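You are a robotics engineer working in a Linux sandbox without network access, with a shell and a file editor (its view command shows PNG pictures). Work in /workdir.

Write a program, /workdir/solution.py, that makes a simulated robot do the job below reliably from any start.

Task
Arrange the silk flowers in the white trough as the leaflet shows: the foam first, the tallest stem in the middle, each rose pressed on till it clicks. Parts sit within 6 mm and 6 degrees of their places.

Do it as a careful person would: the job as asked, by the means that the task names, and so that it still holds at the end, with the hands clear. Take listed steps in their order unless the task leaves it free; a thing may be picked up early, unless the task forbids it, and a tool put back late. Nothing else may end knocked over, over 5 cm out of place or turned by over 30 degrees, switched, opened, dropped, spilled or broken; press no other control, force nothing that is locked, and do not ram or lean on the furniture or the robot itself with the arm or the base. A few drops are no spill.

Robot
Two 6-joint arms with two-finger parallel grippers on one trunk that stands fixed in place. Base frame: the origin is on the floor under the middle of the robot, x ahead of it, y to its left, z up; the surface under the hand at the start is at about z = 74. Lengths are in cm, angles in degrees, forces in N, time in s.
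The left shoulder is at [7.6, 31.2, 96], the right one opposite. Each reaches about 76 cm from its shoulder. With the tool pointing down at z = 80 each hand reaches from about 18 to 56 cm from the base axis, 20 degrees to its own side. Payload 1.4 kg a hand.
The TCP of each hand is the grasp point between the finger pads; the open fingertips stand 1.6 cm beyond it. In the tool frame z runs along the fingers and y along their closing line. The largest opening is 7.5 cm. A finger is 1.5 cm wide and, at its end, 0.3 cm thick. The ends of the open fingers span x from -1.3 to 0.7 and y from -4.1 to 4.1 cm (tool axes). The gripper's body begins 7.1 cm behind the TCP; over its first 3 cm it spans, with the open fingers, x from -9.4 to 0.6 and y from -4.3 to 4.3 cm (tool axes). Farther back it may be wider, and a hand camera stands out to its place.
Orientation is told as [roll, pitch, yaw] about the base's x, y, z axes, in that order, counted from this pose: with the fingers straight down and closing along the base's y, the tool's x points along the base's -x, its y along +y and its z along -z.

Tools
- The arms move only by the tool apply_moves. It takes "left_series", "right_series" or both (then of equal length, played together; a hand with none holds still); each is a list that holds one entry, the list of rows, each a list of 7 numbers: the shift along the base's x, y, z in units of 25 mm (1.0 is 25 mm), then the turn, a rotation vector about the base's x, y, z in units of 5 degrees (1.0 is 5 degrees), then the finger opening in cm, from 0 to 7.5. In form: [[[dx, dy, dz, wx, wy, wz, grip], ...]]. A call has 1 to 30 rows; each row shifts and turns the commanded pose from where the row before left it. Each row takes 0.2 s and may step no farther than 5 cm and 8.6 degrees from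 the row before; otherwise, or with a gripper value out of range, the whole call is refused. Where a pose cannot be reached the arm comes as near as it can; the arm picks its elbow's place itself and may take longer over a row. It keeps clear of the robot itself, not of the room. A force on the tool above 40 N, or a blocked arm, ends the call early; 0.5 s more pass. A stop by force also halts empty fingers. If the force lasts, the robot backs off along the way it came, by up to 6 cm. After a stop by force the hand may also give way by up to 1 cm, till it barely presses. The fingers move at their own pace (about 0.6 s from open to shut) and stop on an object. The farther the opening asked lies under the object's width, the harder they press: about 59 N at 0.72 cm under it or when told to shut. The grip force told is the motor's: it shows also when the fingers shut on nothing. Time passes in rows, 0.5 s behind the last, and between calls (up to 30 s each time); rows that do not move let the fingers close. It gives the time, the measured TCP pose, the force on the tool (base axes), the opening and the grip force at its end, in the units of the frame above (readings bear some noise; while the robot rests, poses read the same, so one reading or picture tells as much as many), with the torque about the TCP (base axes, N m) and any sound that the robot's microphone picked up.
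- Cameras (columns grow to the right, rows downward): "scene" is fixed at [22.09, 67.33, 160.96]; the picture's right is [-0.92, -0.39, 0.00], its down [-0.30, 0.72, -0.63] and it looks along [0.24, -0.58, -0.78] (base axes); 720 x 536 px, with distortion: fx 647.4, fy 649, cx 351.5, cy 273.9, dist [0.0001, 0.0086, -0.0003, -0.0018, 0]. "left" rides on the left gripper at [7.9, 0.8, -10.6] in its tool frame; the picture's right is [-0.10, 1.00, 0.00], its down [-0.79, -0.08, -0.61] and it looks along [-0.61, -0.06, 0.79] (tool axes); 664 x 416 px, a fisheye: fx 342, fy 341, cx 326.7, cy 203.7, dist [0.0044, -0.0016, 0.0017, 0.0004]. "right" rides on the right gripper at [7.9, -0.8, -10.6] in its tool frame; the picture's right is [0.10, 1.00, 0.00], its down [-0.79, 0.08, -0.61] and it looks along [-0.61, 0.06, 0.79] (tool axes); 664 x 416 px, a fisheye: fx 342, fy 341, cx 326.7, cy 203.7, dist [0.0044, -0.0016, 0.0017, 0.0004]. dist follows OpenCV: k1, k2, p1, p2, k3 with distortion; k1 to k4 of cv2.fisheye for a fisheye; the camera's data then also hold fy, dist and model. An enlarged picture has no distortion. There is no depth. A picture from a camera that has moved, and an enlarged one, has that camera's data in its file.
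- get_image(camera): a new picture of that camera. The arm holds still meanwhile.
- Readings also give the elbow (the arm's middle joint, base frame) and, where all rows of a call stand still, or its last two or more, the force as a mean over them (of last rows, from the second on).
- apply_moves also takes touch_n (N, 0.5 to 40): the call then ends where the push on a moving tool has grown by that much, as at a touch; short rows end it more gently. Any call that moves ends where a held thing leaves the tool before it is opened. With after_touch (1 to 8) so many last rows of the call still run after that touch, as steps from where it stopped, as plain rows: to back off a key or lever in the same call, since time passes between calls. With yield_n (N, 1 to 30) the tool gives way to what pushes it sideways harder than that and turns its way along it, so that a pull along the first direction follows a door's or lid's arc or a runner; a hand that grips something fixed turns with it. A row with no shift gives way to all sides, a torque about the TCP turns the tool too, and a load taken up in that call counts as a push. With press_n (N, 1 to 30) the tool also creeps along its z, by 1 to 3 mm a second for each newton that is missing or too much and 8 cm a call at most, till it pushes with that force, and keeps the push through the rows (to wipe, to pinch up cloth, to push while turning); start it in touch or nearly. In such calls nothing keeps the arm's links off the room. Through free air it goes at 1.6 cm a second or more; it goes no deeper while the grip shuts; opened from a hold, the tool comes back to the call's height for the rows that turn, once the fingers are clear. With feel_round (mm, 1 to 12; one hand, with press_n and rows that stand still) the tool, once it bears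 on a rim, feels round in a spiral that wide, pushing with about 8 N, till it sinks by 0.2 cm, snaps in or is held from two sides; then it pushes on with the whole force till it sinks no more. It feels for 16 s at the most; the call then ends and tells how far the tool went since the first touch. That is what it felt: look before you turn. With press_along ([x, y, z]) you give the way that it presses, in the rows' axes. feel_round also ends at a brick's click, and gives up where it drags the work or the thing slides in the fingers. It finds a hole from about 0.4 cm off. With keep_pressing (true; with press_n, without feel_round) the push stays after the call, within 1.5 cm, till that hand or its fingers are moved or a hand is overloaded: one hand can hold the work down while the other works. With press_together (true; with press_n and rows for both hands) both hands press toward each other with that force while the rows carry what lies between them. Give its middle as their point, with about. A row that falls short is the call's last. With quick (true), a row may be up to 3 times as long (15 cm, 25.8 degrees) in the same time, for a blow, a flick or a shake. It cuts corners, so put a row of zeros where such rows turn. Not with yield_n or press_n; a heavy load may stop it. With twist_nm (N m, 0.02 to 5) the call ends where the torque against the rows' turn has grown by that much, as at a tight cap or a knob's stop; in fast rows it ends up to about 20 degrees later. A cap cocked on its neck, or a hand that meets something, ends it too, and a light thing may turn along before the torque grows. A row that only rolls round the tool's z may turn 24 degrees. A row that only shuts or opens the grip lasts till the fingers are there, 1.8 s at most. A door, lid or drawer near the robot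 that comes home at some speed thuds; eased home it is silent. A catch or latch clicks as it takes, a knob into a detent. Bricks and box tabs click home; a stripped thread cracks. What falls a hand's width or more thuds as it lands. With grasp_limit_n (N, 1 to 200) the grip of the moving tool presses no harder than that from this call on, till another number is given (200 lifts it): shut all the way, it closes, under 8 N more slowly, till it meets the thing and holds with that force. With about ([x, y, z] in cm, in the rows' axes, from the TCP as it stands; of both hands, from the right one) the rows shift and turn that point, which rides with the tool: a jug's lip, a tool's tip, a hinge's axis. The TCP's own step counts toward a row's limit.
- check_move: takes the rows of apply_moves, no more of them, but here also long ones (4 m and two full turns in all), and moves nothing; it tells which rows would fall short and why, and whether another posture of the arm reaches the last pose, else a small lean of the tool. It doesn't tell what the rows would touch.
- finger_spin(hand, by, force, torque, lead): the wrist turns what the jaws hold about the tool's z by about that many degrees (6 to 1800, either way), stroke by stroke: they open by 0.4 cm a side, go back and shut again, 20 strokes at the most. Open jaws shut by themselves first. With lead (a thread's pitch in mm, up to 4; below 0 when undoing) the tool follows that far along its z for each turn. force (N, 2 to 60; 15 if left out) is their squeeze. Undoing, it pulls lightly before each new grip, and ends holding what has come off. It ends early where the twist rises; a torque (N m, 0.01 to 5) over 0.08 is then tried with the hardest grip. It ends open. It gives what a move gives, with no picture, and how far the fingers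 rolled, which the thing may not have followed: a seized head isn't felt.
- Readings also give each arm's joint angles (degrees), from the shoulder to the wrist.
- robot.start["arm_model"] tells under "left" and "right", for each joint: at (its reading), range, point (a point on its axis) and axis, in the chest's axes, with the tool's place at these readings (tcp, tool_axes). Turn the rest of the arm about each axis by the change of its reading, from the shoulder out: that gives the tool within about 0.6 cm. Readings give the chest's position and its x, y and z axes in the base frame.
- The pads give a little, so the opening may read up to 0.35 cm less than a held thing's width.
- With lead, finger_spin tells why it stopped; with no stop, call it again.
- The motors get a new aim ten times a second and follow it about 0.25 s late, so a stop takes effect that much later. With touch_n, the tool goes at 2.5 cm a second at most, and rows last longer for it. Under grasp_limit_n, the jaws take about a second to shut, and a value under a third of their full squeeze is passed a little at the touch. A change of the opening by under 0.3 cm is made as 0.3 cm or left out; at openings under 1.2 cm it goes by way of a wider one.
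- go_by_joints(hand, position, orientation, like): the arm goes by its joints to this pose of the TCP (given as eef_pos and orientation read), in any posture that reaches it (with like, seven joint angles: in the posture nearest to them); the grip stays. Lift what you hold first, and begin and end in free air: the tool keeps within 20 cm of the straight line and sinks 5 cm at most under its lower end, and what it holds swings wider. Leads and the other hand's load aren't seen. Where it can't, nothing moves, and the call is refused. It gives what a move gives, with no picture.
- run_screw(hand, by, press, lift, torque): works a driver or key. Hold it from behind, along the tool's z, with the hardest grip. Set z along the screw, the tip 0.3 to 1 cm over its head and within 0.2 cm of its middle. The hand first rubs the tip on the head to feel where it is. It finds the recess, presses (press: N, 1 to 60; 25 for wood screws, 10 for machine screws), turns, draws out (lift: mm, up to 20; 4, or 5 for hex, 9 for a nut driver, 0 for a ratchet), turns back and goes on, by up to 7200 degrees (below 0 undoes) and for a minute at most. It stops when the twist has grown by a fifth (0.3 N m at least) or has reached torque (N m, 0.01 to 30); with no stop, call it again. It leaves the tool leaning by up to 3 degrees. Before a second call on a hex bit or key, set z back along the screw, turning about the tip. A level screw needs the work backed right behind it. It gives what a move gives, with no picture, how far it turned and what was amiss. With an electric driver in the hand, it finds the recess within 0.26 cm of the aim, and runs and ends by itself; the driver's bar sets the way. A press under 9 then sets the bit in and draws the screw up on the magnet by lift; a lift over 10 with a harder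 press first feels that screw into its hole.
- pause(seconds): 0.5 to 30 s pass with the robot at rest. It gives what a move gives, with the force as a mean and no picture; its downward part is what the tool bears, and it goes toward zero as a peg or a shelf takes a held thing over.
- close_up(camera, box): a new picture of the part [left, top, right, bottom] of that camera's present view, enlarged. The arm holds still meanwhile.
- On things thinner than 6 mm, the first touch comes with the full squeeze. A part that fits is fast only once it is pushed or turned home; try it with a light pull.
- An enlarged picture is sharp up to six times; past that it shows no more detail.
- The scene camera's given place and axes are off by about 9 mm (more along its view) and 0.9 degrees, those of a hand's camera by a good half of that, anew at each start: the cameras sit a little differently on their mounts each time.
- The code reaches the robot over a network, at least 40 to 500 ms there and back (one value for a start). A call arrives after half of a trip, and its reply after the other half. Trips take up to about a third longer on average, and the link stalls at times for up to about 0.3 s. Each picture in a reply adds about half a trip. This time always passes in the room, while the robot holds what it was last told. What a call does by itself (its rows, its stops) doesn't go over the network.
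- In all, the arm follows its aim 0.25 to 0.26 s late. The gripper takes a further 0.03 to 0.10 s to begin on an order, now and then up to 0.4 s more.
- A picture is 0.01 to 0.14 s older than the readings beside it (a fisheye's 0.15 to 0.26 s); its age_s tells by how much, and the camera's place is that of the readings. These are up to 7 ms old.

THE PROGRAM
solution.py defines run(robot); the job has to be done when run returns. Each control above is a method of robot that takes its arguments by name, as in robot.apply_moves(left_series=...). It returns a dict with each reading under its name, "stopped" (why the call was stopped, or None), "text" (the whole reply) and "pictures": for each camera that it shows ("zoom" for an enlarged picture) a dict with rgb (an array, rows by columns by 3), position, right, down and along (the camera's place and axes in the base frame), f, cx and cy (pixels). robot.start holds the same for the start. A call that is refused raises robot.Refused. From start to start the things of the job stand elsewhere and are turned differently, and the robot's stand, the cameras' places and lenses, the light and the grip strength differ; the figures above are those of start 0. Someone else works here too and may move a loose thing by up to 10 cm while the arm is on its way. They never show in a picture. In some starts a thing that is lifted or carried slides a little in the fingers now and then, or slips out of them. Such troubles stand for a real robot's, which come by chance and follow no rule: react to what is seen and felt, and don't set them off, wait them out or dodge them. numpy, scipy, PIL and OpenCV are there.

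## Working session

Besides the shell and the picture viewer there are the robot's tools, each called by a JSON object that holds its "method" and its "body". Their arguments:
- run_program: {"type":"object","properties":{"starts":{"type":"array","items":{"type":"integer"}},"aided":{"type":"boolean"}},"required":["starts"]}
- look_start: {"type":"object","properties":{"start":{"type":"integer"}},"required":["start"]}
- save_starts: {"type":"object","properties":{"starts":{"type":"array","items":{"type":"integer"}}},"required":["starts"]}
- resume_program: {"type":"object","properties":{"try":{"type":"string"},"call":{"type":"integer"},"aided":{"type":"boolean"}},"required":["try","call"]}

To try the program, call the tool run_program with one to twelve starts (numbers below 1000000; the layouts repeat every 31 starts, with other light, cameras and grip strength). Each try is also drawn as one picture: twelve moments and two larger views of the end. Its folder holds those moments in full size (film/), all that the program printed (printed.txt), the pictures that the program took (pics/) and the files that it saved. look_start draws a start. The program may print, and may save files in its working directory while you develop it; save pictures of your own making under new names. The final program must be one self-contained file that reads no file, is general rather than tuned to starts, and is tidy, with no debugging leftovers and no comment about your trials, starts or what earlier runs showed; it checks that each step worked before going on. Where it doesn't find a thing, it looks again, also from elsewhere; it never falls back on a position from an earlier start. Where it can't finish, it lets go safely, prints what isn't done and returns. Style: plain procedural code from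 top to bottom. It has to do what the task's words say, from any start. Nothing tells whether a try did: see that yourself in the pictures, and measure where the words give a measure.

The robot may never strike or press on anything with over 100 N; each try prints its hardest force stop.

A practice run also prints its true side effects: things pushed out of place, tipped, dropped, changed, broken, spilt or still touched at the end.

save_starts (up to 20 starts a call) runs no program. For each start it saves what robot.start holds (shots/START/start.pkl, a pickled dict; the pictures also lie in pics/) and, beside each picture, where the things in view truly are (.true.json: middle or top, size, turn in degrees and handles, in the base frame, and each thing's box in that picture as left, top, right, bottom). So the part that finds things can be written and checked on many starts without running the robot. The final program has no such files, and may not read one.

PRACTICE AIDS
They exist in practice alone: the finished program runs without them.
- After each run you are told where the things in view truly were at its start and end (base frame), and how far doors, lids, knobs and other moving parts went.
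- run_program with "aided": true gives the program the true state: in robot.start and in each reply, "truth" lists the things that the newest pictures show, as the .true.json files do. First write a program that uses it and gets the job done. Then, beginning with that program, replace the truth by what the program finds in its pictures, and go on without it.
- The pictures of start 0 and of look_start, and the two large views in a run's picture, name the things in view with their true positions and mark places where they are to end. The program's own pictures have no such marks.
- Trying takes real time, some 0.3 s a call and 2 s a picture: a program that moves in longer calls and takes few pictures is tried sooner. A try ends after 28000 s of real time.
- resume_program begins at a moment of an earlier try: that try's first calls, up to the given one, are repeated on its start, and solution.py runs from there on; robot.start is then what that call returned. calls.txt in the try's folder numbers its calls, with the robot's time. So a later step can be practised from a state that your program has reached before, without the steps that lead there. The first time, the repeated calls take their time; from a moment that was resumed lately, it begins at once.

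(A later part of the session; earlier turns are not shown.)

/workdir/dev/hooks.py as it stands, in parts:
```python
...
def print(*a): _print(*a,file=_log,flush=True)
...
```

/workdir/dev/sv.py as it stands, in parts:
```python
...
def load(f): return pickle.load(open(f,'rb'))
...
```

```bash
cd /workdir; cat src/e_world.py src/f_look.py
```

```text
# ---------------------------------------------------------------- the things and the room between them

def make_thing(name, shape, local, on=None, grip=0.0, width=0.0):
    """A thing at the pose local on another thing, in a hand, or (on is None) in the base frame.
    grip is the height at which it is held, width what the fingers then read."""
    ends = np.vstack([p.points[p.edges[:, :2]] for p in shape])
    cloud = np.vstack([np.linspace(a, b, int(np.linalg.norm(b - a) / 0.6) + 2) for a, b in ends])
    cloud = cloud[np.unique(np.round(cloud / 0.4), axis=0, return_index=True)[1]]
    return SimpleNamespace(name=name, shape=shape, cloud=cloud, local=local, on=on, doubt=None, grip=grip, width=width)


def where(thing):
    if thing is None:
        return np.eye(4)
    return tool(thing) if hasattr(thing, "robot") else where(thing.on) @ thing.local


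def attach(thing, on, pose):
    thing.on, thing.local = on, inverse(where(on)) @ pose


def rides_on(thing, carrier):
    return thing is carrier or (getattr(thing, "on", None) is not None and rides_on(thing.on, carrier))


def whole(thing, things):
    """A thing's shape with all that rides on it, which only hides parts of it."""
    shape = list(thing.shape)
    for part in things:
        if part.on is thing:
            shape += placed(part.local, whole(part, things), plain=True)
    return shape


def obstacles(hand, *ignored):
    """Points on everything that a hand has to keep clear of."""
    clouds = [apply(where(t), t.cloud) for t in hand.things
              if not any(rides_on(t, carrier) for carrier in (hand, *ignored))]
    other = make_thing("hand", gripper_shape(hand.other.width), np.eye(4))
    return np.vstack(clouds + [apply(tool(hand.other), other.cloud)])


def clearance(shape, pose, points):
    """How far a shape at a pose keeps from the points and the table, at least."""
    points = apply(inverse(pose), points)
    least = min(5.0, corners(shape, pose)[:, 2].min() - TABLE)
    for p in shape:
        near = points[np.all((points > p.points.min(0) - least) & (points < p.points.max(0) + least), 1)]
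        if len(near):
            least = min(least, (near @ p.planes[:, :3].T + p.planes[:, 3]).max(1).min())
    return least


def loaded(hand):
    """The hand's shape with what it holds."""
    return gripper_shape(hand.width) + [p for t in hand.things if t.on is hand for p in placed(t.local, t.shape)]


def path(start, end):
    poses = [start]
    for row in rows_of(between(start, end), 2.0):
        poses.append(frame(poses[-1][:3, 3] + row[:3], turn(row[3:]) @ poses[-1][:3, :3]))
    return poses


def travel(hand, goal):
    """Moves to a pose in free air, over or round whatever stands in between."""
    start, body, points = tool(hand), loaded(hand), obstacles(hand)
    wanted = min(3.0, clearance(body, start, points) - 0.2, clearance(body, goal, points) - 0.2)

    def routes():
        tight = []
        for rise, back in ((0, 0), (3, 0), (0, 6), (6, 0), (6, 6), (10, 0), (10, 8), (15, 0), (15, 8), (20, 0), (20, 10), (26, 6)):
            height = min(start[2, 3], goal[2, 3]) + rise
            a, b = (frame(-back * towards(outward(hand, p[:3, 3]))) @ raised(p, max(0, height - p[2, 3])) for p in (start, goal))
            across = path(a, b)
            ends = min(clearance(body, p, points) for p in path(start, a) + path(b, goal)) - wanted
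            middle = min(clearance(body, p, points) for p in across) - 2.5
            merit = min(ends, middle, min(reach_margin(hand, p) for p in across) / 10)
            if merit >= 0:
                yield a, b
            elif merit > -2:
                tight.append((merit, a, b))
        print('   tight routes', [round(t[0], 1) for t in tight])
        yield from (route[1:] for route in sorted(tight, key=lambda route: -route[0]))

    route = next((route for route in routes() if in_reach(hand, *route, goal)), None)
    if route is None:
        raise Trouble(f"the {hand.name} hand finds no free way")
    recall(hand, goal)
    move(hand, route[0] @ inverse(start) @ tool(hand), route[1], goal)
    short = np.linalg.norm(tool(hand)[:3, 3] - goal[:3, 3])
    if short > 4:
        raise Trouble(f"the {hand.name} hand does not get to where it should")
    if short > 1.2:
        move(hand, goal)


# ---------------------------------------------------------------- looking

def view_of(picture, pose, white):
    return SimpleNamespace(rgb=picture["rgb"].astype(np.float32) / white, pose=pose, f=picture["f"],
                           fy=picture.get("fy", picture["f"]), cx=picture["cx"], cy=picture["cy"],
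                           dist=picture.get("dist"), model=picture.get("model"), cover=[])


def snap(hand, points=None, margin=18):
    """A picture from a hand's camera: the whole view, or enlarged round the points."""
    if points is None:
        picture = hand.robot.get_image(camera=hand.name)["pictures"][hand.name]
    else:
        lens = view_of(hand.lens, tool(hand) @ hand.mount, hand.white)
        size = np.array(lens.rgb.shape[1::-1])
        pixels = np.clip(project(lens, np.asarray(points)), 0, size)
        half = np.clip((pixels.max(0) - pixels.min(0)).max() / 2 + margin, 45, 207)
        middle = np.clip((pixels.max(0) + pixels.min(0)) / 2, half, size - half)
        box = [int(c) for c in (*(middle - half), *(middle + half))]
        picture = hand.robot.close_up(camera=hand.name, box=box)["pictures"]["zoom"]
    hand.read = camera_pose(picture) @ inverse(hand.told_mount)
    return view_of(picture, tool(hand) @ hand.mount, hand.white)


def screened(view, hand, thing):
    """The view, with everything noted that may hide parts of the thing."""
    view.cover = placed(view.pose @ inverse(hand.mount), gripper_shape(hand.width))
    view.cover += placed(tool(hand.other), gripper_shape(hand.other.width))
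    view.cover += [p for t in hand.things if not rides_on(t, thing) for p in placed(where(t), t.shape, plain=True)]
    return view


def calibrate(hand):
    """Finds how the camera sits on the hand, from the open fingertips against the far background."""
    tips = fingertips_shape(hand.width)
    best = (0, None)
    for azimuth, tilt in ((15, 62), (35, 70), (0, 75)):
        move(hand, tool_pose(hand.base + (30, 0, 104), hand.side * azimuth, tilt))
        view = snap(hand, corners([p for p in tips if p.colour], tool(hand)), 25)
        pose, quality = best_fit([view], tips, tool(hand), (0.6, 0.6, 0.6, 0.1, 0.1, 0.6), 0.9)
        best = max(best, (quality, inverse(pose) @ view.pose), key=lambda b: b[0])
        if quality > 0.8:
            break
    if best[0] < 0.5:
        raise Trouble(f"the {hand.name} camera does not show the fingertips")
    hand.mount = best[1]


def anchor(hand, view, thing, pose):
    """A thing that stands on the table was seen at a pose. Shares the difference out between the
    thing's place and the hand's errors (a Kalman step), so that the hand and its view agree with it."""
    relative = inverse(tool(hand)) @ pose
    tcp, seen = hand.read[:3, 3], hand.read @ relative
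    seen = turn_about(tcp, turn_between(seen[:3, 2], UP)) @ seen
    lever = np.r_[np.radians(np.cross(UP, seen[:3, 3] - tcp)[:2]), 1]
    noise = 3.0 ** 2 * np.outer(lever, lever) + np.diag([0.5, 0.5, 0.3]) ** 2
    state = np.r_[thing.local[:2, 3], heading(thing.local[:3, 0])]
    news = np.r_[seen[:2, 3], heading(seen[:3, 0])] - state
    news[2] = (news[2] + 180) % 360 - 180
    if thing.doubt is None or news @ np.linalg.solve(thing.doubt + noise, news) > 16:
        thing.doubt = np.eye(3) * 1e4
    gain = thing.doubt @ np.linalg.inv(thing.doubt + noise)
    thing.doubt = thing.doubt - gain @ thing.doubt + np.diag([0.1, 0.1, 0.3]) ** 2
    x, y, yaw = state + gain @ news
    thing.local = frame((x, y, thing.local[2, 3]), turn((0, 0, yaw)))
    correct(hand, thing.local @ inverse(relative))
    view.pose = tool(hand) @ hand.mount


def sight(hand, thing, reach=6.0, swing=15.0):
    """Looks for a thing on the table from where the hand is. Gives the view, or None if it isn't seen."""
    shape, slack = whole(thing, hand.things), (2, 2, 2, 5, 5, 5)
    view = screened(snap(hand), hand, thing)
    pose, quality = best_fit([view], shape, thing.local, slack, tries=0)
    if quality < 0.8:
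        guess, _ = search(view, shape, thing.local, reach, swing)
        pose, quality = max((pose, quality), best_fit([view], shape, guess, slack, 0.7, tries=4), key=lambda r: r[1])
    if quality < 0.55 or np.linalg.norm(turn_between(pose[:3, 2], UP)) > 12:
        return None
    anchor(hand, view, thing, pose)
    return view


def close_look(hand, thing, points, margin=18):
    """An enlarged view of the points, with the hand anchored on a thing in it; None if that isn't seen."""
    view = screened(snap(hand, points, margin), hand, thing)
    pose, quality = best_fit([view], whole(thing, hand.things), thing.local, (1, 1, 1, 2, 2, 2), 0.8, tries=3)
    if quality < 0.75:
        return None
    anchor(hand, view, thing, pose)
    return view


def view_pose(hand, point, azimuth, elevation, distance, lift=16):
    """The tool pose from which the camera sees a point, lift degrees clear of the fingertips."""
    pose = tool_pose((0, 0, 0), azimuth, 52.4 + lift - elevation)
    sight_line = towards(azimuth) * np.cos(np.radians(elevation)) - UP * np.sin(np.radians(elevation))
    return frame(point - sight_line * distance - apply(pose, hand.told_mount[:3, 3])) @ pose


def lookout(hand, points, azimuth, elevation, distance, screens=()):
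    """A free pose near the wished one from which the hand's camera sees the points, past the things in screens."""
    middle = (points.max(0) + points.min(0)) / 2
    body, near = loaded(hand), obstacles(hand)
    other = placed(tool(hand.other), gripper_shape(hand.other.width)) + [p for t in screens for p in placed(where(t), t.shape)]
    lens = view_of(hand.lens, np.eye(4), hand.white)
    wishes = [(abs(a) / 8 + abs(e) / 8 + abs(d) / 4, a, e, d)
              for a in (0, -8, 8, -16, 16) for e in (0, -8, 8, 16, -16) for d in (0, 4, -4, 8, 13)]
    found = []
    for cost, a, e, d in sorted(wishes):
        if found and cost > min(f[0] for f in found):
            break
        pose = view_pose(hand, middle, azimuth + a, elevation + e, distance + d)
        if reach_margin(hand, pose) < 5 or clearance(body, pose, near) < 4:
            continue
        lens.pose = pose @ hand.mount
        seen = in_picture(lens, project(lens, points), 15) & ~blocked(other + placed(pose, body), lens.pose[:3, 3], points)
        found.append((cost + 12 * (1 - seen.mean()), pose))
    if not found:
        raise Trouble(f"the {hand.name} hand finds no place to look from")
    return min(found, key=lambda f: f[0])[1]


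def locate(hand, thing):
    """Finds a thing on the table near its last known place, from one lookout after another."""
    for swing, elevation, distance, reach in ((0, 50, 34, 9), (0, 62, 40, 15), (25, 55, 40, 15), (-25, 55, 40, 15)):
        points = apply(thing.local, thing.cloud[::20])
        travel(hand, lookout(hand, points, outward(hand, thing.local[:3, 3]) + swing, elevation, distance))
        if sight(hand, thing, reach, 37.5):
            return
    raise Trouble(f"the {thing.name} is not to be seen")


def stereo(hand, ground, points, azimuths, elevation, distance):
    """Two enlarged views of the points from different sides, as poses on the thing ground.
    The hand starts at the nearer lookout."""
    local = apply(inverse(ground.local), points)
    facing = heading(tool(hand)[:3, 1]) - 90
    views = []
    for azimuth in sorted(azimuths, key=lambda a: abs(a - facing)):
        travel(hand, lookout(hand, apply(ground.local, local), azimuth, elevation, distance))
        view = close_look(hand, ground, apply(ground.local, local))
        if view is None and sight(hand, ground, 12):
            view = close_look(hand, ground, apply(ground.local, local))
        if view is None:
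            raise Trouble(f"the {ground.name} is not where it was")
        views.append((view, inverse(ground.local) @ view.pose))
    for view, relative in views:
        view.pose = ground.local @ relative
    return [view for view, _ in views]
```

```bash
cd /workdir; cat src/g_steps.py; echo ------; cat dev/hooks.py dev/build.py dev/x2.py dev/sv.py
```

```text
# ---------------------------------------------------------------- the steps

def make_things():
    """The things of the job, at the places where the search for them begins."""
    trough = make_thing("trough", TROUGH, on_table(49, 4, -90))
    foam = make_thing("foam", FOAM, on_table(37, 1, -90), width=3.1)
    stem_stand = make_thing("stem stand", STEM_STAND, on_table(50, 37, -90))
    rose_stand = make_thing("rose stand", ROSE_STAND, on_table(50, -29, -90))
    kinds = [("tall stem", 17.9), ("medium stem", 14.3), ("medium stem", 14.3), ("short stem", 10.7), ("short stem", 10.7)]
    shapes = [(name, stem_shape(length), length - 1.5, 1.25) for name, length in kinds] + [("leaf sprig", SPRIG, 12.0, 1.9)] * 2
    stems = [make_thing(name, shape, frame((*at, SEAT)), stem_stand, grip, width)
             for (name, shape, grip, width), at in zip(shapes, TUBES)]
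    roses = [make_thing(colour + " rose", rose_shape(colour), frame((*at, SEAT)), rose_stand, 2.7, 3.66)
             for colour, at in zip(("pink", "blue", "white", "blue", "white"), CUPS)]
    return trough, foam, stem_stand, rose_stand, stems, roses


def park(hand):
    """Takes an empty hand out of the way and opens it."""
    travel(hand, tool_pose(hand.base + (26, 0, 106), 0, 35))
    if hand.grip < 7.5:
        open_to(hand, 7.5)


def hold(hand, thing, pose):
    """Moves the held thing to a pose close by."""
    goal = pose @ inverse(thing.local)
    move(hand, goal, pace=1.0)
    settle(hand, goal, pivot=thing.local[:3, 3])


def lower(hand, thing, pose, step=0.5):
    """Takes the held thing straight down to a pose in short steps, each aimed anew. Tells how far above it it stopped."""
    goal = pose @ inverse(thing.local)
    left, behind = tool(hand)[2, 3] - goal[2, 3], 0.0
    while left > 0.1 and behind < 1.2:
        wanted = max(0.0, left - step)
        move(hand, raised(goal, wanted), pace=0.3)
        left = tool(hand)[2, 3] - goal[2, 3]
        behind = max(0.0, behind + left - wanted - 0.05)
    show(hand, 'lower %.2f %.2f' % (left, behind))
    return left


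def take_foam(hand, foam, trough):
    locate(hand, foam)
    grasps = [tool_pose((0, 0, FOAM_HEIGHT + 0.4), 0, tilt) for tilt in range(20, 50, 5)]
    grasp = max(grasps, key=lambda g: min(12, *(reach_margin(hand, raised(t.local, z) @ g) for t in (foam, trough) for z in (0, 9))))
    open_to(hand, 7.5)
    travel(hand, raised(foam.local, 3.5) @ grasp)
    if not sight(hand, foam):
        raise Trouble("the foam is not where it was")
    move(hand, raised(foam.local, 2) @ grasp, foam.local @ grasp, pace=1.0)
    settle(hand, foam.local @ grasp, 0.15)
    shut(hand, 30)
    if not 2.5 < hand.width < FOAM_WIDTH:
        raise Trouble("the foam is not in the hand")
    attach(foam, hand, foam.local)
    move(hand, raised(tool(hand), 8), pace=1.5)


def measure_foam(eye, foam, trough, width, elevation=35):
    """The foam's pose on the trough, as the free hand's camera sees it."""
    shape = [piece(p.points * (1, width / FOAM_WIDTH, 1), p.colour) for p in FOAM]
    points = np.r_[corners(TROUGH[:1], trough.local), corners(FOAM[:1], where(foam))][::7]
    views = [screened(view, eye, foam) for view in stereo(eye, trough, points, (15, 45), elevation, 40)]
    pose, quality = best_fit(views, shape, where(foam), (1.5, 1.5, 1.5, 4, 6, 4), 0.8)
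    print('foam off', pp(inverse(trough.local) @ pose))
    if quality < 0.6:
        raise Trouble("the foam is not seen at the trough")
    return inverse(trough.local) @ pose


def put_foam(hand, foam, trough):
    eye = hand.other
    travel(hand, raised(trough.local, RIM + 1.5) @ inverse(foam.local))
    correct(hand, trough.local @ measure_foam(eye, foam, trough, hand.width) @ inverse(foam.local))
    aim = 0.0
    for _ in range(10):
        hold(hand, foam, trough.local @ frame((aim, 0, RIM + 0.7)))
        off = measure_foam(eye, foam, trough, hand.width)
        attach(foam, hand, trough.local @ off)
        if abs(off[0, 3] - aim) > 0.15 or abs(off[1, 3]) > 0.4 or np.linalg.norm(turn_of(off)) > 1.5:
            continue
        lower(hand, foam, trough.local @ frame((aim, 0, RIM - 2)))
        off = measure_foam(eye, foam, trough, hand.width)
        attach(foam, hand, trough.local @ off)
        if off[2, 3] + 14.6 * abs(off[2, 0]) < RIM - 1.2:
            break
        aim = np.clip(aim - 0.15 * np.sign(off[2, 0]), -0.3, 0.3)
        move(hand, raised(tool(hand), RIM + 1.5 - off[2, 3]), pace=1.0)
    else:
        raise Trouble("the foam does not go into the trough")
    lower(hand, foam, raised(trough.local, FLOOR), 0.8)
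    open_to(hand, 7.0)
    attach(foam, trough, raised(trough.local, FLOOR))
    move(hand, raised(tool(hand), 6))
    off = measure_foam(eye, foam, trough, FOAM_WIDTH, 45)
    pose = trough.local @ off
    attach(foam, None, raised(on_table(*pose[:2, 3], heading(pose[:3, 0])), FLOOR))
    foam.doubt = trough.doubt
    attach(trough, foam, trough.local)


BACK_OFF = frame((0, 0, -5))
ACROSS = 52


def upright(position, azimuth):
    return frame(position, turn((0, 0, azimuth)))


def ease(hand, poses, opening, points):
    """How easily the hand takes up the poses: the least of its clearance (cm) and its reach."""
    body = gripper_shape(opening)
    reach = min(reach_margin(hand, pose) for pose in poses) / 8
    return min(reach, 1.5) if reach < 0 else min(reach, 1.5, *(clearance(body, pose, points) for pose in poses))


def best_azimuth(hand, foot, grasp, rise, opening, points, widest=180):
    """The azimuth, up to widest either way, from which the hand best gets at a part with its foot there,
    backs off it and lifts it; with its merit."""
    options = []
    for swing in range(-70, 71, 7):
        azimuth = outward(hand, foot) + swing
        pose = upright(foot, azimuth) @ grasp
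        poses = [pose, pose @ frame((0, 0, -2.5)), pose @ BACK_OFF, raised(pose, rise / 2), raised(pose, rise)]
        if abs(azimuth) <= widest:
            options.append((ease(hand, poses, opening, points) - abs(swing) / 150, azimuth))
    return max(options)


def plan_grasp(hand, part, goal):
    """The azimuth and the grasp with which to take an upright part, so that it can be set down with its foot at the goal."""
    points = obstacles(hand, part)
    tilts, widest = ((40, 45, 50, 35, 55), ACROSS) if "rose" in part.name else ((35, 40, 30, 45, 50, 55), 180)
    options = []
    for k, tilt in enumerate(tilts):
        grasp = tool_pose((0, 0, part.grip), 0, tilt)
        here, azimuth = best_azimuth(hand, where(part)[:3, 3], grasp, 4.5, part.width + 2, points)
        there, az2 = best_azimuth(hand, goal, grasp, 3.5 if "rose" in part.name else 6.0, part.width + 1, points, widest)
        options.append((min(here, there) + 0.1 * (here + there) - 0.05 * k, azimuth, grasp, here, there, tilt, az2))
    best = max(options, key=lambda option: option[0])
    print('plan', part.name, 'az %.0f here %.2f there %.2f tilt %d az2 %d' % (best[1], *best[3:]))
    return best[1:3]


def along(thing, *heights):
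    return apply(where(thing), [(0, 0, z) for z in heights])


def fit_upright(views, hand, thing, slack, enough=0.85):
    """Fits a round thing in a hand's views; slack is sideways (cm), lengthways (cm) and lean (degrees)."""
    views = [screened(view, hand, thing) for view in views]
    side, length, lean = slack
    return best_fit(views, whole(thing, hand.things), where(thing), (side, side, length, lean, lean, 0.01), enough, (0, 0, thing.grip))


def take_part(hand, part, goal):
    """Draws a stem, sprig or rose out of its stand."""
    stand = part.on
    locate(hand, stand)
    azimuth, grasp = plan_grasp(hand, part, goal)
    attach(part, stand, upright(where(part)[:3, 3], azimuth))
    open_to(hand, part.width + 2)
    travel(hand, where(part) @ grasp @ BACK_OFF)
    if "stem" in part.name:
        pose, quality = fit_upright([snap(hand, along(part, part.grip + 2, part.grip - 7))], hand, part, (0.6, 0.5, 2))
        if quality < 0.6:
            raise Trouble(f"the {part.name} is not where it was")
        attach(part, stand, pose)
    elif not sight(hand, stand):
        raise Trouble(f"the {stand.name} is not where it was")
    move(hand, where(part) @ grasp @ frame((0, 0, -3)), where(part) @ grasp, pace=1.0)
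    settle(hand, where(part) @ grasp, 0.15)
    shut(hand, 200)
    show(hand, 'shut')
    if abs(hand.width - part.width) > 0.45:
        raise Trouble(f"the {part.name} is not in the hand")
    attach(part, hand, where(part))
    move(hand, raised(tool(hand), 4.8), pace=1.0)


def put_stem(hand, stem, foam, hole, depth):
    """Sets a stem or sprig into a hole of the foam and lets go of it at that depth."""
    eye = hand.other
    mouth = (hole, 0, FOAM_HEIGHT)
    _, azimuth = best_azimuth(hand, apply(foam.local, mouth) - UP * depth, inverse(stem.local), depth + 2.5, stem.width + 1, obstacles(hand))
    travel(hand, upright(apply(foam.local, mouth) + UP * 2.5, azimuth) @ inverse(stem.local))
    rings = [(x, 0, FOAM_HEIGHT) for x in HOLES if abs(x - hole) < 9]
    for k in range(6):
        views = stereo(eye, foam, np.r_[along(stem, 0, 3, 6, stem.grip), apply(foam.local, rings)], (25, 60), 28, 34)
        pose, quality = fit_upright(views, eye, stem, (1.2, 1.0, 4))
        if quality < 0.6:
            raise Trouble(f"the {stem.name} is not seen over the foam")
        correct(hand, pose @ inverse(stem.local))
        off, lean = pose[:3, 3] - apply(foam.local, mouth), turn_between(pose[:3, 2], UP)
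        print('stem off', off, lean)
        straight = turn(lean) @ pose[:3, :3]
        hold(hand, stem, frame(apply(foam.local, mouth) + UP * 0.6, straight))
        if k and np.linalg.norm(off[:2]) < 0.25 and np.linalg.norm(lean) < 1.5:
            break
    lower(hand, stem, frame(apply(foam.local, mouth) - UP * depth, straight), 0.7)
    open_to(hand, stem.width + 1)
    attach(stem, foam, frame(apply(foam.local, mouth) - UP * DEPTH, straight))
    move(hand, tool(hand) @ BACK_OFF, pace=1.5)
    views = stereo(eye, foam, np.r_[along(stem, 4, 7, stem.grip + 2), apply(foam.local, rings)], (25, 60), 28, 34)
    pose, quality = fit_upright(views, eye, stem, (0.5, 0.7, 3))
    attach(stem, foam, pose)
    print('in foam', pp(stem.local))
    park(eye)


def measure_rose(hand, rose, stem):
    """Finds the held rose against the stem below it, from the cameras of both hands. Gives its offset from its seat."""
    points = np.r_[along(stem, stem.grip - 4, stem.grip), along(rose, 0, 3)]
    views = []
    for eye in (hand, hand.other):
        view = snap(eye, points)
        pose, quality = fit_upright([view], eye, stem, (1.0, 1.0, 1.0), 0.75)
        if quality < 0.55:
            raise Trouble(f"the {stem.name} is not seen under the {rose.name}")
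        view.pose = where(stem) @ inverse(pose) @ view.pose
        views.append(screened(view, eye, rose))
    pose, quality = best_fit(views, SOCKET, where(rose), (1.0, 1.0, 1.0, 2, 2, 0.01), 0.7, (0, 0, 0.6))
    if quality < 0.45:
        raise Trouble(f"the {rose.name} is not seen over its stem")
    attach(rose, hand, pose)
    print('rose off', pp(frame(-seat_of(stem)) @ pose))
    return pose[:3, 3] - seat_of(stem)


def seat_of(stem):
    return along(stem, stem.grip + 0.6)[0]


def press(hand):
    """Presses straight down till a click is heard, then eases off. The soft joints yield outward and
    upward under the load, so the command leads the other way. Tells whether it clicked."""
    start = tool(hand)
    ahead = towards(outward(hand, start[:3, 3]))
    lead = np.r_[-0.3 * ahead - 0.5 * UP, 0.85 * np.cross(UP, ahead)]
    for k in range(40):
        drift = between(tool(hand), start) * (1, 1, 0, 1, 1, 1)
        lead += 0.15 * drift
        stopped = play(hand, rows_of(lead + 0.6 * drift, 0.4) + [np.zeros(6)] * 2)
        clicked = any(word in str(hand.reply.get("heard")) for word in ("snap", "click"))
        if clicked or stopped or hand.reply[hand.name + "_force"][2] > 32 or np.linalg.norm(drift[:2]) > 0.8:
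            break
    show(hand, 'pressed %s %s %s %s' % (clicked, k, lead, between(start, tool(hand))))
    for k in range(30):
        drift = between(tool(hand), start)
        if drift[2] < 0.45 and hand.reply[hand.name + "_force"][2] < 4:
            break
        play(hand, rows_of(drift * (0.8, 0.8, 0, 0.8, 0.8, 0.8) - 2 * lead, 0.5) + [np.zeros(6)] * 2)
    show(hand, 'eased %s %s' % (k, between(start, tool(hand))))
    return clicked


def put_rose(hand, rose, stem, foam):
    eye = hand.other
    _, azimuth = best_azimuth(hand, seat_of(stem), inverse(rose.local), 3.5, rose.width + 1, obstacles(hand), ACROSS)
    travel(hand, upright(seat_of(stem) + UP * 3.4, azimuth) @ inverse(rose.local))
    points = np.r_[along(stem, stem.grip - 3, stem.grip - 1, stem.grip), along(rose, 0, 0.5)]
    others = [t for t in hand.things if rides_on(t, foam) and t.grip and t is not stem]
    print('az', azimuth)
    travel(eye, lookout(eye, points, max(azimuth - 65, -ACROSS), 12, 33, others))
    for k in range(8):
        off = measure_rose(hand, rose, stem)
        straight = turn(turn_between(where(rose)[:3, 2], where(stem)[:3, 2])) @ where(rose)[:3, :3]
        hold(hand, rose, frame(seat_of(stem) + UP * 1.3, straight))
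        if k and np.linalg.norm(off[:2]) < 0.2:
            lower(hand, rose, frame(seat_of(stem) + UP * 0.4, straight), 0.35)
            off = measure_rose(hand, rose, stem)
            if off[2] < 0.65 and np.linalg.norm(off[:2]) < 0.25:
                break
            move(hand, raised(tool(hand), 1.5), pace=0.5)
    else:
        raise Trouble(f"the {rose.name} does not go on its pin")
    park(eye)
    if not press(hand):
        raise Trouble(f"the {rose.name} does not click")
    open_to(hand, rose.width + 1)
    attach(rose, stem, frame(seat_of(stem), where(stem)[:3, :3]))
    move(hand, tool(hand) @ BACK_OFF, pace=1.5)


------
import pickle as _pk, os as _os, time as _time
np.set_printoptions(precision=2,suppress=True,linewidth=200)
_N=[0]
_log=open('log.txt','w');_print=print
def print(*a): _print(*a,file=_log,flush=True)
_snap=snap
def snap(hand,*a,**k):
    v=_snap(hand,*a,**k);_N[0]+=1;v.n=_N[0];v.tool=tool(hand);v.read=hand.read;v.hand=hand.name;v.white=hand.white;v.joints=hand.reply[hand.name+'_joint angles'];v.width=hand.width
    d=dict(vars(v));d['rgb']=cv2.imencode('.webp',np.clip(v.rgb*hand.white+.5,0,255).astype(np.uint8),[cv2.IMWRITE_WEBP_QUALITY,101])[1]
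    _pk.dump(d,open(f'v{v.n:03d}.pkl','wb'));return v
_best_fit=best_fit
def best_fit(views,shape,pose,slack,*a,**k):
    t=_time.time();r=_best_fit(views,shape,pose,slack,*a,**k)
    ns=[v.n for v in views if hasattr(v,'n')];d=inverse(pose)@r[0]
    _pk.dump(dict(ns=ns,poses=[v.pose for v in views],hands=[v.cover for v in views],shape=shape,guess=pose,slack=slack,pose=r[0],q=r[1],a=a,k=k),open(f'f{_N[0]:03d}_{len([f for f in _os.listdir(".") if f.startswith("f%03d_"%_N[0])])}.pkl','wb'))
    print('   fit',ns,len(shape),shape[0].colour,'q %.2f'%r[1],r[0][:3,3],'moved',d[:3,3],turn_of(d).round(1),'%.1fs'%(_time.time()-t))
    return r
def show(h,tag=''):
    r=h.reply;n=h.name;print(tag,r['time_s'],tool(h)[:3,3],r[n+'_orientation'],'F',r.get(n+'_mean force',r[n+'_force']),'w',r[n+'_width'],r[n+'_gripper_force'],'off',h.offset,'ask',turn_of(h.askew).round(1),r['stopped'] or '',[l for l in r['text'].split('\n') if 'sound' in l.lower() or 'click' in l.lower()] or '')
class Counted:
    def __init__(s,robot,n=0): s.r=robot;s.n=n;s.start=robot.start;s.Refused=robot.Refused
    def __getattr__(s,name):
        f=getattr(s.r,name)
        def g(**k):
            r=f(**k);s.n+=1
            if r.get('stopped') or 'heard' in r['text']: print('   !! call',s.n,name,'stopped:',r.get('stopped'),'| heard:',repr(r.get('heard')))
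            if 'short' in r['text']: print('   !! call',s.n,[l for l in r['text'].split('\n') if 'short' in l])
            return r
        return g
def checkpoint(tag,L,*state):
    robot=L.robot;L.robot=L.other.robot=None
    _pk.dump((robot.n,_N[0],L,state),open(f'cp_{tag}.pkl','wb'));L.robot=L.other.robot=robot;print('== checkpoint',tag,'call',robot.n,'t',L.reply['time_s'])
def restore(run,tag,robot):
    import glob
    n,_N[0],L,state=_pk.load(open(glob.glob(f'/workdir/runs/{run}*/cp_{tag}.pkl')[0],'rb'));L.robot=L.other.robot=Counted(robot,n);return (L,L.other,*state)
def pp(p): return f'{p[:3,3]} lean {turn_between(UP,p[:3,2])[:2].round(1)} yaw {heading(p[:3,0]):.1f}'
import glob,sys
src=''.join(open(f).read() for f in sorted(glob.glob('/workdir/src/[a-z]_*.py')))
if len(sys.argv)>1:
    src+='\n\n'+open('/workdir/dev/hooks.py').read()
    if sys.argv[1]!='-': src+='\n\n'+open(sys.argv[1]).read()
open('/workdir/solution.py','w').write(src.rstrip()+'\n')
def run(robot):
    robot=Counted(robot)
    trough,foam,stem_stand,rose_stand,stems,roses=S=make_things()
    things=[trough,foam,stem_stand,rose_stand,*stems,*roses]
    L,R=make_hand(robot,'left',things),make_hand(robot,'right',things);L.other=R;R.other=L
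    for h in (L,R): calibrate(h)
    for h,t in ((L,stem_stand),(R,rose_stand),(R,trough)):
        locate(h,t);print(t.name,pp(t.local))
    park(R)
    take_foam(L,foam,trough)
    put_foam(L,foam,trough);park(R)
    for stem,hole in zip(stems[:5],(0,4.6,-4.6,9.2,-9.2)):
        checkpoint(f'stem{hole}',L,S)
        take_part(L,stem,apply(foam.local,(hole,0,FOAM_HEIGHT-DEPTH)));put_stem(L,stem,foam,hole,DEPTH-.15)
    park(L)
    rest(L,R,S)
def rest(L,R,S,skip=0):
    trough,foam,stem_stand,rose_stand,stems,roses=S
    for r,s in ((1,3),(3,4),(2,1),(4,2),(0,0))[skip:]:
        checkpoint(f'rose{r}',L,S)
        if roses[r].on is not R: take_part(R,roses[r],seat_of(stems[s]))
        put_rose(R,roses[r],stems[s],foam)
    park(R)
    for stem,hole in zip(stems[5:],(13.2,-13.2)):
        checkpoint(f'stem{hole}',L,S)
        take_part(L,stem,apply(foam.local,(hole,0,FOAM_HEIGHT-1.6)));put_stem(L,stem,foam,hole,1.6)
    park(L)
import sys,pickle,glob,time,os
for _f in sorted(glob.glob('/workdir/src/[a-z]_*.py')): exec(compile(open(_f).read(),_f,'exec'))
np.set_printoptions(precision=2,suppress=True,linewidth=200)
def load(f): return pickle.load(open(f,'rb'))
def rundir(r): return sorted(glob.glob(f'/workdir/runs/{r}*'))[-1]
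def getv(r,n):
    v=SimpleNamespace(**load(f'{rundir(r)}/v{n:03d}.pkl'));v.rgb=cv2.imdecode(v.rgb,1).astype(np.float32)/v.white;return v
def getf(r,name):
    f=SimpleNamespace(**load(f'{rundir(r)}/f{name}.pkl'));f.views=[getv(r,n) for n in f.ns]
    for v,p,h in zip(f.views,f.poses,f.hands): v.pose=p;v.cover=h
    return f
def overlay(v,shapes,sc=1,im=None):
    if im is None: im=cv2.resize(np.clip(v.rgb[:,:,::-1]*1.15,0,255).astype(np.uint8),None,fx=sc,fy=sc,interpolation=cv2.INTER_CUBIC)
    for sh in shapes:
        e=find_edges(v,sh,4)
        for u,s,c in zip(project(v,e.points),e.shift,e.clear):
            cv2.circle(im,tuple(int(round(x*16)) for x in (u+.5)*sc-.5),20,(0,255,255) if c>.5 and abs(s)<2 else (0,0,255),-1,cv2.LINE_AA,4)
    return im
def montage(ims,n,out='/workdir/tmp/a.png',sc=1,labels=None):
    ims=[cv2.resize(i,None,fx=sc,fy=sc,interpolation=cv2.INTER_AREA) if sc!=1 else i for i in ims]
    H=max(i.shape[0] for i in ims);W=max(i.shape[1] for i in ims)
    M=np.zeros(((len(ims)+n-1)//n*H,n*W,3),np.uint8)
    for k,i in enumerate(ims):
        M[k//n*H:k//n*H+i.shape[0],k%n*W:k%n*W+i.shape[1]]=i
        if labels: cv2.putText(M,str(labels[k]),(k%n*W+3,k//n*H+14),0,.45,(255,0,255),1)
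    cv2.imwrite(out,M)
def shown(r,n):
    v=getv(r,n);sh={}
    for f in sorted(glob.glob(f'{rundir(r)}/f[0-9]*.pkl')):
        if not 0<=int(os.path.basename(f)[1:4])-n<8: continue
        f=load(f)
        if n in f['ns']:
            i=f['ns'].index(n);key=(len(f['shape']),f['shape'][0].colour)
            if key not in sh or f['q']>sh[key][0]['q']: sh[key]=(f,i)
    im=np.clip(v.rgb[:,:,::-1]*1.15,0,255).astype(np.uint8)
    for f,i in sh.values():
        v.pose=f['poses'][i];v.cover=f['hands'][i];im=overlay(v,[placed(f['pose'],f['shape'])],im=im)
    return im[::-1,::-1].copy()
if __name__=='__main__':
    ns=[int(a) for a in sys.argv[4:]]
    montage([shown(sys.argv[1],n) for n in ns],int(sys.argv[2]),sc=float(sys.argv[3]),labels=ns)
```

View /workdir/start0/pics/000_scene.png

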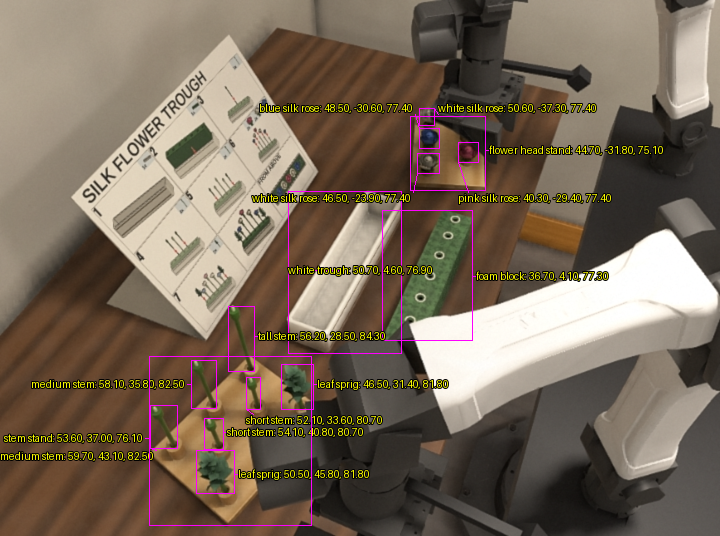

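```bash
cd /workdir; ls runs | tail -5; ls runs/029*/ | head -30; tail -60 runs/029*/log.txt; ls shots/0 shots/0/pics; python3 -c "
import json;print(json.dumps(json.load(open('shots/0/pics/000_scene.true.json')))[:3000])"
```

```text
025_start10
026_start10
027_start10
028_start10
029_start10
calls.txt
cp_rose0.pkl
cp_rose4.pkl
cp_stem-13.2.pkl
cp_stem13.2.pkl
f090_0.pkl
f091_0.pkl
f092_0.pkl
f093_0.pkl
f093_1.pkl
f094_0.pkl
f095_0.pkl
f095_1.pkl
f096_0.pkl
f097_0.pkl
f097_1.pkl
f098_0.pkl
f099_0.pkl
f100_0.pkl
f101_0.pkl
f101_1.pkl
f102_0.pkl
f103_0.pkl
f103_1.pkl
f104_0.pkl
f105_0.pkl
f105_1.pkl
f106_0.pkl
f107_0.pkl
f108_0.pkl
rose off [0.04 0.   0.13] lean [ 0.1 -0.4] yaw -0.2
   !! call 528 apply_moves stopped: None | heard: 'snap'
pressed True 7 [-0.12 -0.11 -0.5  -0.51  0.47  0.12] [-0.04  0.01 -0.67 -0.09 -0.31  0.13] 795.9 [49.88  9.25 93.27] [-4.5, -56.5, 3.5] F [-0.99, 0.53, 6.64] w 3.59 58.3 off [ 0.18 -0.33 -0.91] ask [-0.9  2.3  0.9]  
eased 2 [-0.05  0.04 -0.3  -0.02  0.3   0.2 ] 799.2 [49.87  9.28 93.64] [-4.3, -55.9, 3.4] F [-1.47, -1.11, 0.18] w 3.59 58.2 off [ 0.18 -0.33 -0.91] ask [-0.9  2.3  0.9]  
== checkpoint rose0 call 532 t 802.4
   fit [98] 9 wood q 0.99 [ 50.09 -27.44  74.01] moved [-0.17 -0.07  0.01] [ 0.  -0.1  0.1] 0.0s
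plan pink rose az 9 here 1.50 there 1.31 tilt 45 az2 45
   fit [99] 9 wood q 0.97 [ 50.04 -27.34  73.93] moved [-0.22 -0.15 -0.07] [-0.2  0.1  0.5] 0.0s
shut 825.1 [ 48.48 -22.85  77.87] [-4.3, -46.8, 12.7] F [0.55, 0.03, 0.15] w 3.66 57.9 off [ 0.   -0.13 -0.67] ask [-2.2  2.   2.1]  
az 45.50857362135717
   fit [100] 3 stem q 1.00 [49.09  4.73 77.99] moved [ 0.45 -0.57  0.31] [0.  0.1 0. ] 0.0s
   fit [101] 3 stem q 1.00 [48.57  5.13 77.79] moved [ 0.39 -1.22  0.12] [-0.1  0.  -0. ] 0.0s
   fit [100, 101] 3 green q 0.97 [50.7   4.53 98.44] moved [ 0.32 -0.48 -0.21] [-0.   0.4  0. ] 0.1s
rose off [ 0.91 -0.32  3.77] lean [ 0.2 -0.2] yaw 45.2
   fit [102] 3 stem q 0.97 [49.26  4.48 77.94] moved [ 0.57 -0.28  0.26] [0.2 0.1 0. ] 0.0s
   fit [103] 3 stem q 1.00 [48.53  5.2  77.81] moved [ 0.36 -1.29  0.13] [-0.1  0.1  0. ] 0.0s
   fit [102, 103] 3 green q 0.98 [49.63  4.9  96.  ] moved [0.02 0.23 0.07] [ 0.   0.4 -0. ] 0.0s
rose off [-0.16  0.05  1.32] lean [-0.3  0.4] yaw 45.3
lower -0.10 0.00 853.7 [49.29  4.75 97.69] [-5.8, -46.5, 50.0] F [0.7, 0.5, -0.7] w 3.66 57.6 off [ 0.02 -0.17 -0.68] ask [-2.6  1.   3.1]  
   fit [104] 3 stem q 0.85 [49.33  4.63 77.83] moved [ 0.41 -0.31  0.15] [ 0.1  0.1 -0. ] 0.0s
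   fit [105] 3 stem q 0.94 [48.65  5.18 77.81] moved [ 0.3  -1.18  0.13] [-0.2  0.6  0. ] 0.0s
   fit [104, 105] 3 green q 0.78 [49.84  4.84 94.93] moved [0.06 0.01 0.02] [0.1 0.5 0. ] 0.1s
rose off [ 0.05 -0.01  0.25] lean [-0.3  0.3] yaw 45.3
   !! call 589 apply_moves stopped: None | heard: 'snap'
pressed True 12 [-0.18 -0.14 -0.5  -0.52  0.63  0.02] [-0.02  0.13 -0.73  0.59 -0.23  0.22] 877.1 [49.26  4.88 96.97] [-5.6, -47.1, 50.0] F [-2.8, -1.72, 9.68] w 3.66 58.3 off [ 0.02 -0.17 -0.68] ask [-2.6  1.   3.1]  
eased 4 [ 0.11  0.06 -0.43  0.27 -0.14 -0.03] 883.8 [49.39  4.81 97.27] [-5.8, -46.8, 49.9] F [0.38, 0.64, 1.05] w 3.66 58.1 off [ 0.02 -0.17 -0.68] ask [-2.6  1.   3.1]  
== checkpoint stem13.2 call 598 t 892.6
   fit [106] 12 wood q 0.97 [51.38 36.67 74.04] moved [-0.01  0.01  0.04] [-0.  -0.   0.1] 0.0s
plan leaf sprig az -1 here 1.50 there 0.89 tilt 45 az2 -62
   fit [107] 12 wood q 0.95 [51.55 36.59 73.67] moved [ 0.06  0.19 -0.33] [ 0.5  0.3 -0.3] 0.0s
shut 908.5 [45.46 29.47 87.29] [0.3, -43.3, -1.1] F [-0.45, -0.12, 0.11] w 1.85 58.1 off [0.01 0.08 0.66] ask [-0.1 -2.  -0.3]  
   fit [108] 43 foam q 0.97 [49.57  4.87 74.6 ] moved [-0.08 -0.24 -0.07] [-0.1 -0.3  0.6] 0.1s
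   fit [109] 43 foam q 0.99 [49.68  4.68 74.56] moved [ 0.15 -0.12 -0.11] [-0.1 -0.1  0.7] 0.1s
   fit [108, 109] 2 stem q 0.98 [50.6  -8.52 84.8 ] moved [0.32 0.27 0.68] [ 1.1 -0.8  0. ] 0.2s
stem off [ 0.61 -0.09  3.51] [ 0.22  1.84 -0.  ]
   fit [110] 43 foam q 0.98 [49.74  4.74 74.62] moved [ 0.02 -0.07 -0.05] [-0.2 -0.1  0.1] 0.1s
   fit [111] 43 foam q 0.98 [49.79  4.8  74.69] moved [-0.09 -0.02  0.02] [-0.   0.  -0.3] 0.1s
   fit [110, 111] 2 stem q 0.98 [49.76 -8.64 81.86] moved [ 0.07 -0.3  -0.04] [-0.5 -0.2  0. ] 0.1s
stem off [-0.22 -0.2   0.57] [ 0.46 -0.27  0.  ]
   fit [112] 43 foam q 0.99 [49.81  4.79 74.66] moved [-0.03  0.01 -0.01] [-0.  0.  0.] 0.1s
   fit [113] 43 foam q 0.98 [49.81  4.72 74.68] moved [0.09 0.02 0.01] [0.  0.  0.1] 0.1s
   fit [112, 113] 2 stem q 0.98 [49.95 -8.51 81.82] moved [ 0.02 -0.1  -0.01] [-0.2  0.   0. ] 0.1s
stem off [-0.04 -0.06  0.53] [-0.1  -0.27  0.  ]
lower -0.32 0.34 945.8 [49.93 -8.5  91.36] [-3.0, -45.3, -54.0] F [-1.0, 0.1, 0.0] w 1.85 57.9 off [-0.17 -0.07  0.48] ask [-1.8  0.2  1.2]  
   fit [114] 45 foam q 0.95 [49.78  4.79 74.64] moved [-0.04 -0.01 -0.03] [-0.1 -0.   0. ] 0.1s
   fit [115] 45 foam q 0.96 [49.79  4.77 74.62] moved [-0.06 -0.   -0.05] [-0.  -0.1 -0.2] 0.1s
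   fit [114, 115] 2 stem q 0.86 [49.93 -8.39 77.74] moved [-0.06 -0.01  0.  ] [-0.1 -0.2 -0. ] 0.1s
in foam [13.16 -0.04  3.07] lean [ 0.  -0.2] yaw 33.5
== checkpoint stem-13.2 call 649 t 957.3
   fit [116] 10 wood q 0.98 [51.37 36.58 74.02] moved [0.05 0.01 0.02] [ 0.1  0.  -0.1] 0.0s
plan leaf sprig az 20 here 1.50 there 0.48 tilt 35 az2 54
   fit [117] 10 wood q 0.97 [51.4  36.63 73.76] moved [-0.01  0.04 -0.24] [1.  0.1 0.1] 0.0s
shut 978.5 [46.33 44.47 87.26] [-0.5, -33.5, 20.0] F [-0.46, 0.34, 0.31] w 1.81 57.7 off [0.21 0.04 0.56] ask [-0.4 -1.5  0.1]  
   fit [118] 45 foam q 0.97 [49.62  4.9  74.68] moved [-0.13 -0.16  0.01] [ 0.1 -0.1  0.2] 0.1s
   fit [119] 45 foam q 1.00 [49.72  4.96 74.78] moved [-0.09  0.02  0.11] [ 0.1 -0.1  0.3] 0.1s
   fit [118, 119] 2 stem q 0.65 [50.33 16.52 84.41] moved [-0.76 -1.07  0.09] [-4.   2.3 -0.1] 0.6s
stem off [ 0.77 -1.57  3.12] [ 4.19  2.5  -0.  ]
   fit [120] 45 foam q 0.99 [49.73  4.9  74.63] moved [-0.    0.   -0.04] [-0. -0.  0.] 0.1s
   fit [121] 45 foam q 0.96 [49.72  4.86 74.69] moved [ 0.06 -0.04  0.02] [-0.1 -0.1 -0.1] 0.1s
   fit [120, 121] 2 stem q 0.54 [49.68 18.34 82.09] moved [ 0.02  0.06 -0.08] [ 0.2  1.6 -0. ] 0.7s
shots/0:
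pics
start.pkl

shots/0/pics:
000_left.json
000_left.png
000_left.true.json
000_right.json
000_right.png
000_right.true.json
000_scene.json
000_scene.png
000_scene.true.json
{"time_s": 0.0, "things": [{"name": "white trough", "centre": [50.7, 4.6, 76.9], "size": [30.8, 7.0, 5.8], "yaw": -91.0, "tilt": 0, "foot_top_z": [74.0, 79.7], "box": [288, 191, 401, 353]}, {"name": "foam block", "centre": [36.7, 4.1, 77.3], "size": [29.2, 5.4, 6.6], "yaw": -90.0, "tilt": 0, "foot_top_z": [74.0, 80.6], "box": [382, 210, 472, 340]}, {"name": "short stem", "centre": [54.1, 40.8, 80.7], "size": [1.4, 1.4, 10.7], "yaw": -105.0, "tilt": 0, "foot_top_z": [75.3, 86.0], "box": [204, 418, 223, 449]}, {"name": "medium stem", "centre": [59.7, 43.1, 82.5], "size": [1.4, 1.4, 14.3], "yaw": -106.0, "tilt": 2, "foot_top_z": [75.3, 89.6], "box": [150, 405, 177, 448]}, {"name": "tall stem", "centre": [56.2, 28.5, 84.3], "size": [1.4, 1.4, 17.9], "yaw": -106.0, "tilt": 2, "foot_top_z": [75.3, 93.2], "box": [228, 306, 254, 371]}, {"name": "medium stem", "centre": [58.1, 35.8, 82.5], "size": [1.4, 1.4, 14.3], "yaw": -106.0, "tilt": 2, "foot_top_z": [75.3, 89.6], "box": [191, 360, 216, 408]}, {"name": "short stem", "centre": [52.1, 33.6, 80.7], "size": [1.4, 1.4, 10.7], "yaw": -105.0, "tilt": 0, "foot_top_z": [75.3, 86.0], "box": [246, 377, 260, 409]}, {"name": "leaf sprig", "centre": [50.5, 45.8, 81.8], "size": [3.2, 3.0, 12.8], "yaw": -105.0, "tilt": 2, "foot_top_z": [75.3, 88.2], "box": [196, 450, 234, 493]}, {"name": "leaf sprig", "centre": [46.5, 31.4, 81.8], "size": [3.2, 3.0, 12.8], "yaw": -105.0, "tilt": 2, "foot_top_z": [75.3, 88.2], "box": [281, 364, 313, 409]}, {"name": "blue silk rose", "centre": [42.4, -36.1, 77.4], "size": [3.9, 3.9, 4.1], "yaw": -73.0, "tilt": 0, "foot_top_z": [75.3, 79.4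]}, {"name": "white silk rose", "centre": [50.6, -37.3, 77.4], "size": [3.9, 3.9, 4.1], "yaw": -73.0, "tilt": 0, "foot_top_z": [75.3, 79.4], "box": [419, 108, 434, 125]}, {"name": "pink silk rose", "centre": [40.3, -29.4, 77.4], "size": [3.9, 3.9, 4.1], "yaw": -73.0, "tilt": 0, "foot_top_z": [75.3, 79.4], "box": [458, 142, 478, 162]}, {"name": "white silk rose", "centre": [46.5, -23.9, 77.4], "size": [3.9, 3.9, 4.1], "yaw": -73.0, "tilt": 0, "foot_top_z": [75.3, 79.4], "box": [417, 153, 439, 173]}, {"name": "blue silk rose", "centre": [48.5, -30.6, 77.4], "size": [3.9, 3.9, 4.1], "yaw": -73.0, "tilt": 0, "foot_top_z": [75.3, 79.4], "box": [419, 128, 439, 148]}, {"name": "flower head stand", "centre": [44.7, -31.8, 75.1], "size": [20.0, 14.0, 2.2], "yaw": -73.0, "tilt": 0, "foot_top_z": [74.0, 76.1], "box": [410, 116, 485, 190]}, {"name": "stem stand", "centre": [53.6, 37.0, 76.1], "size": [20.0, 15.6, 4.2], "yaw": -105.0, "tilt": 0, "foot_top_z": [74.0, 78.1], "box": [149, 356, 311, 525]}]}
```

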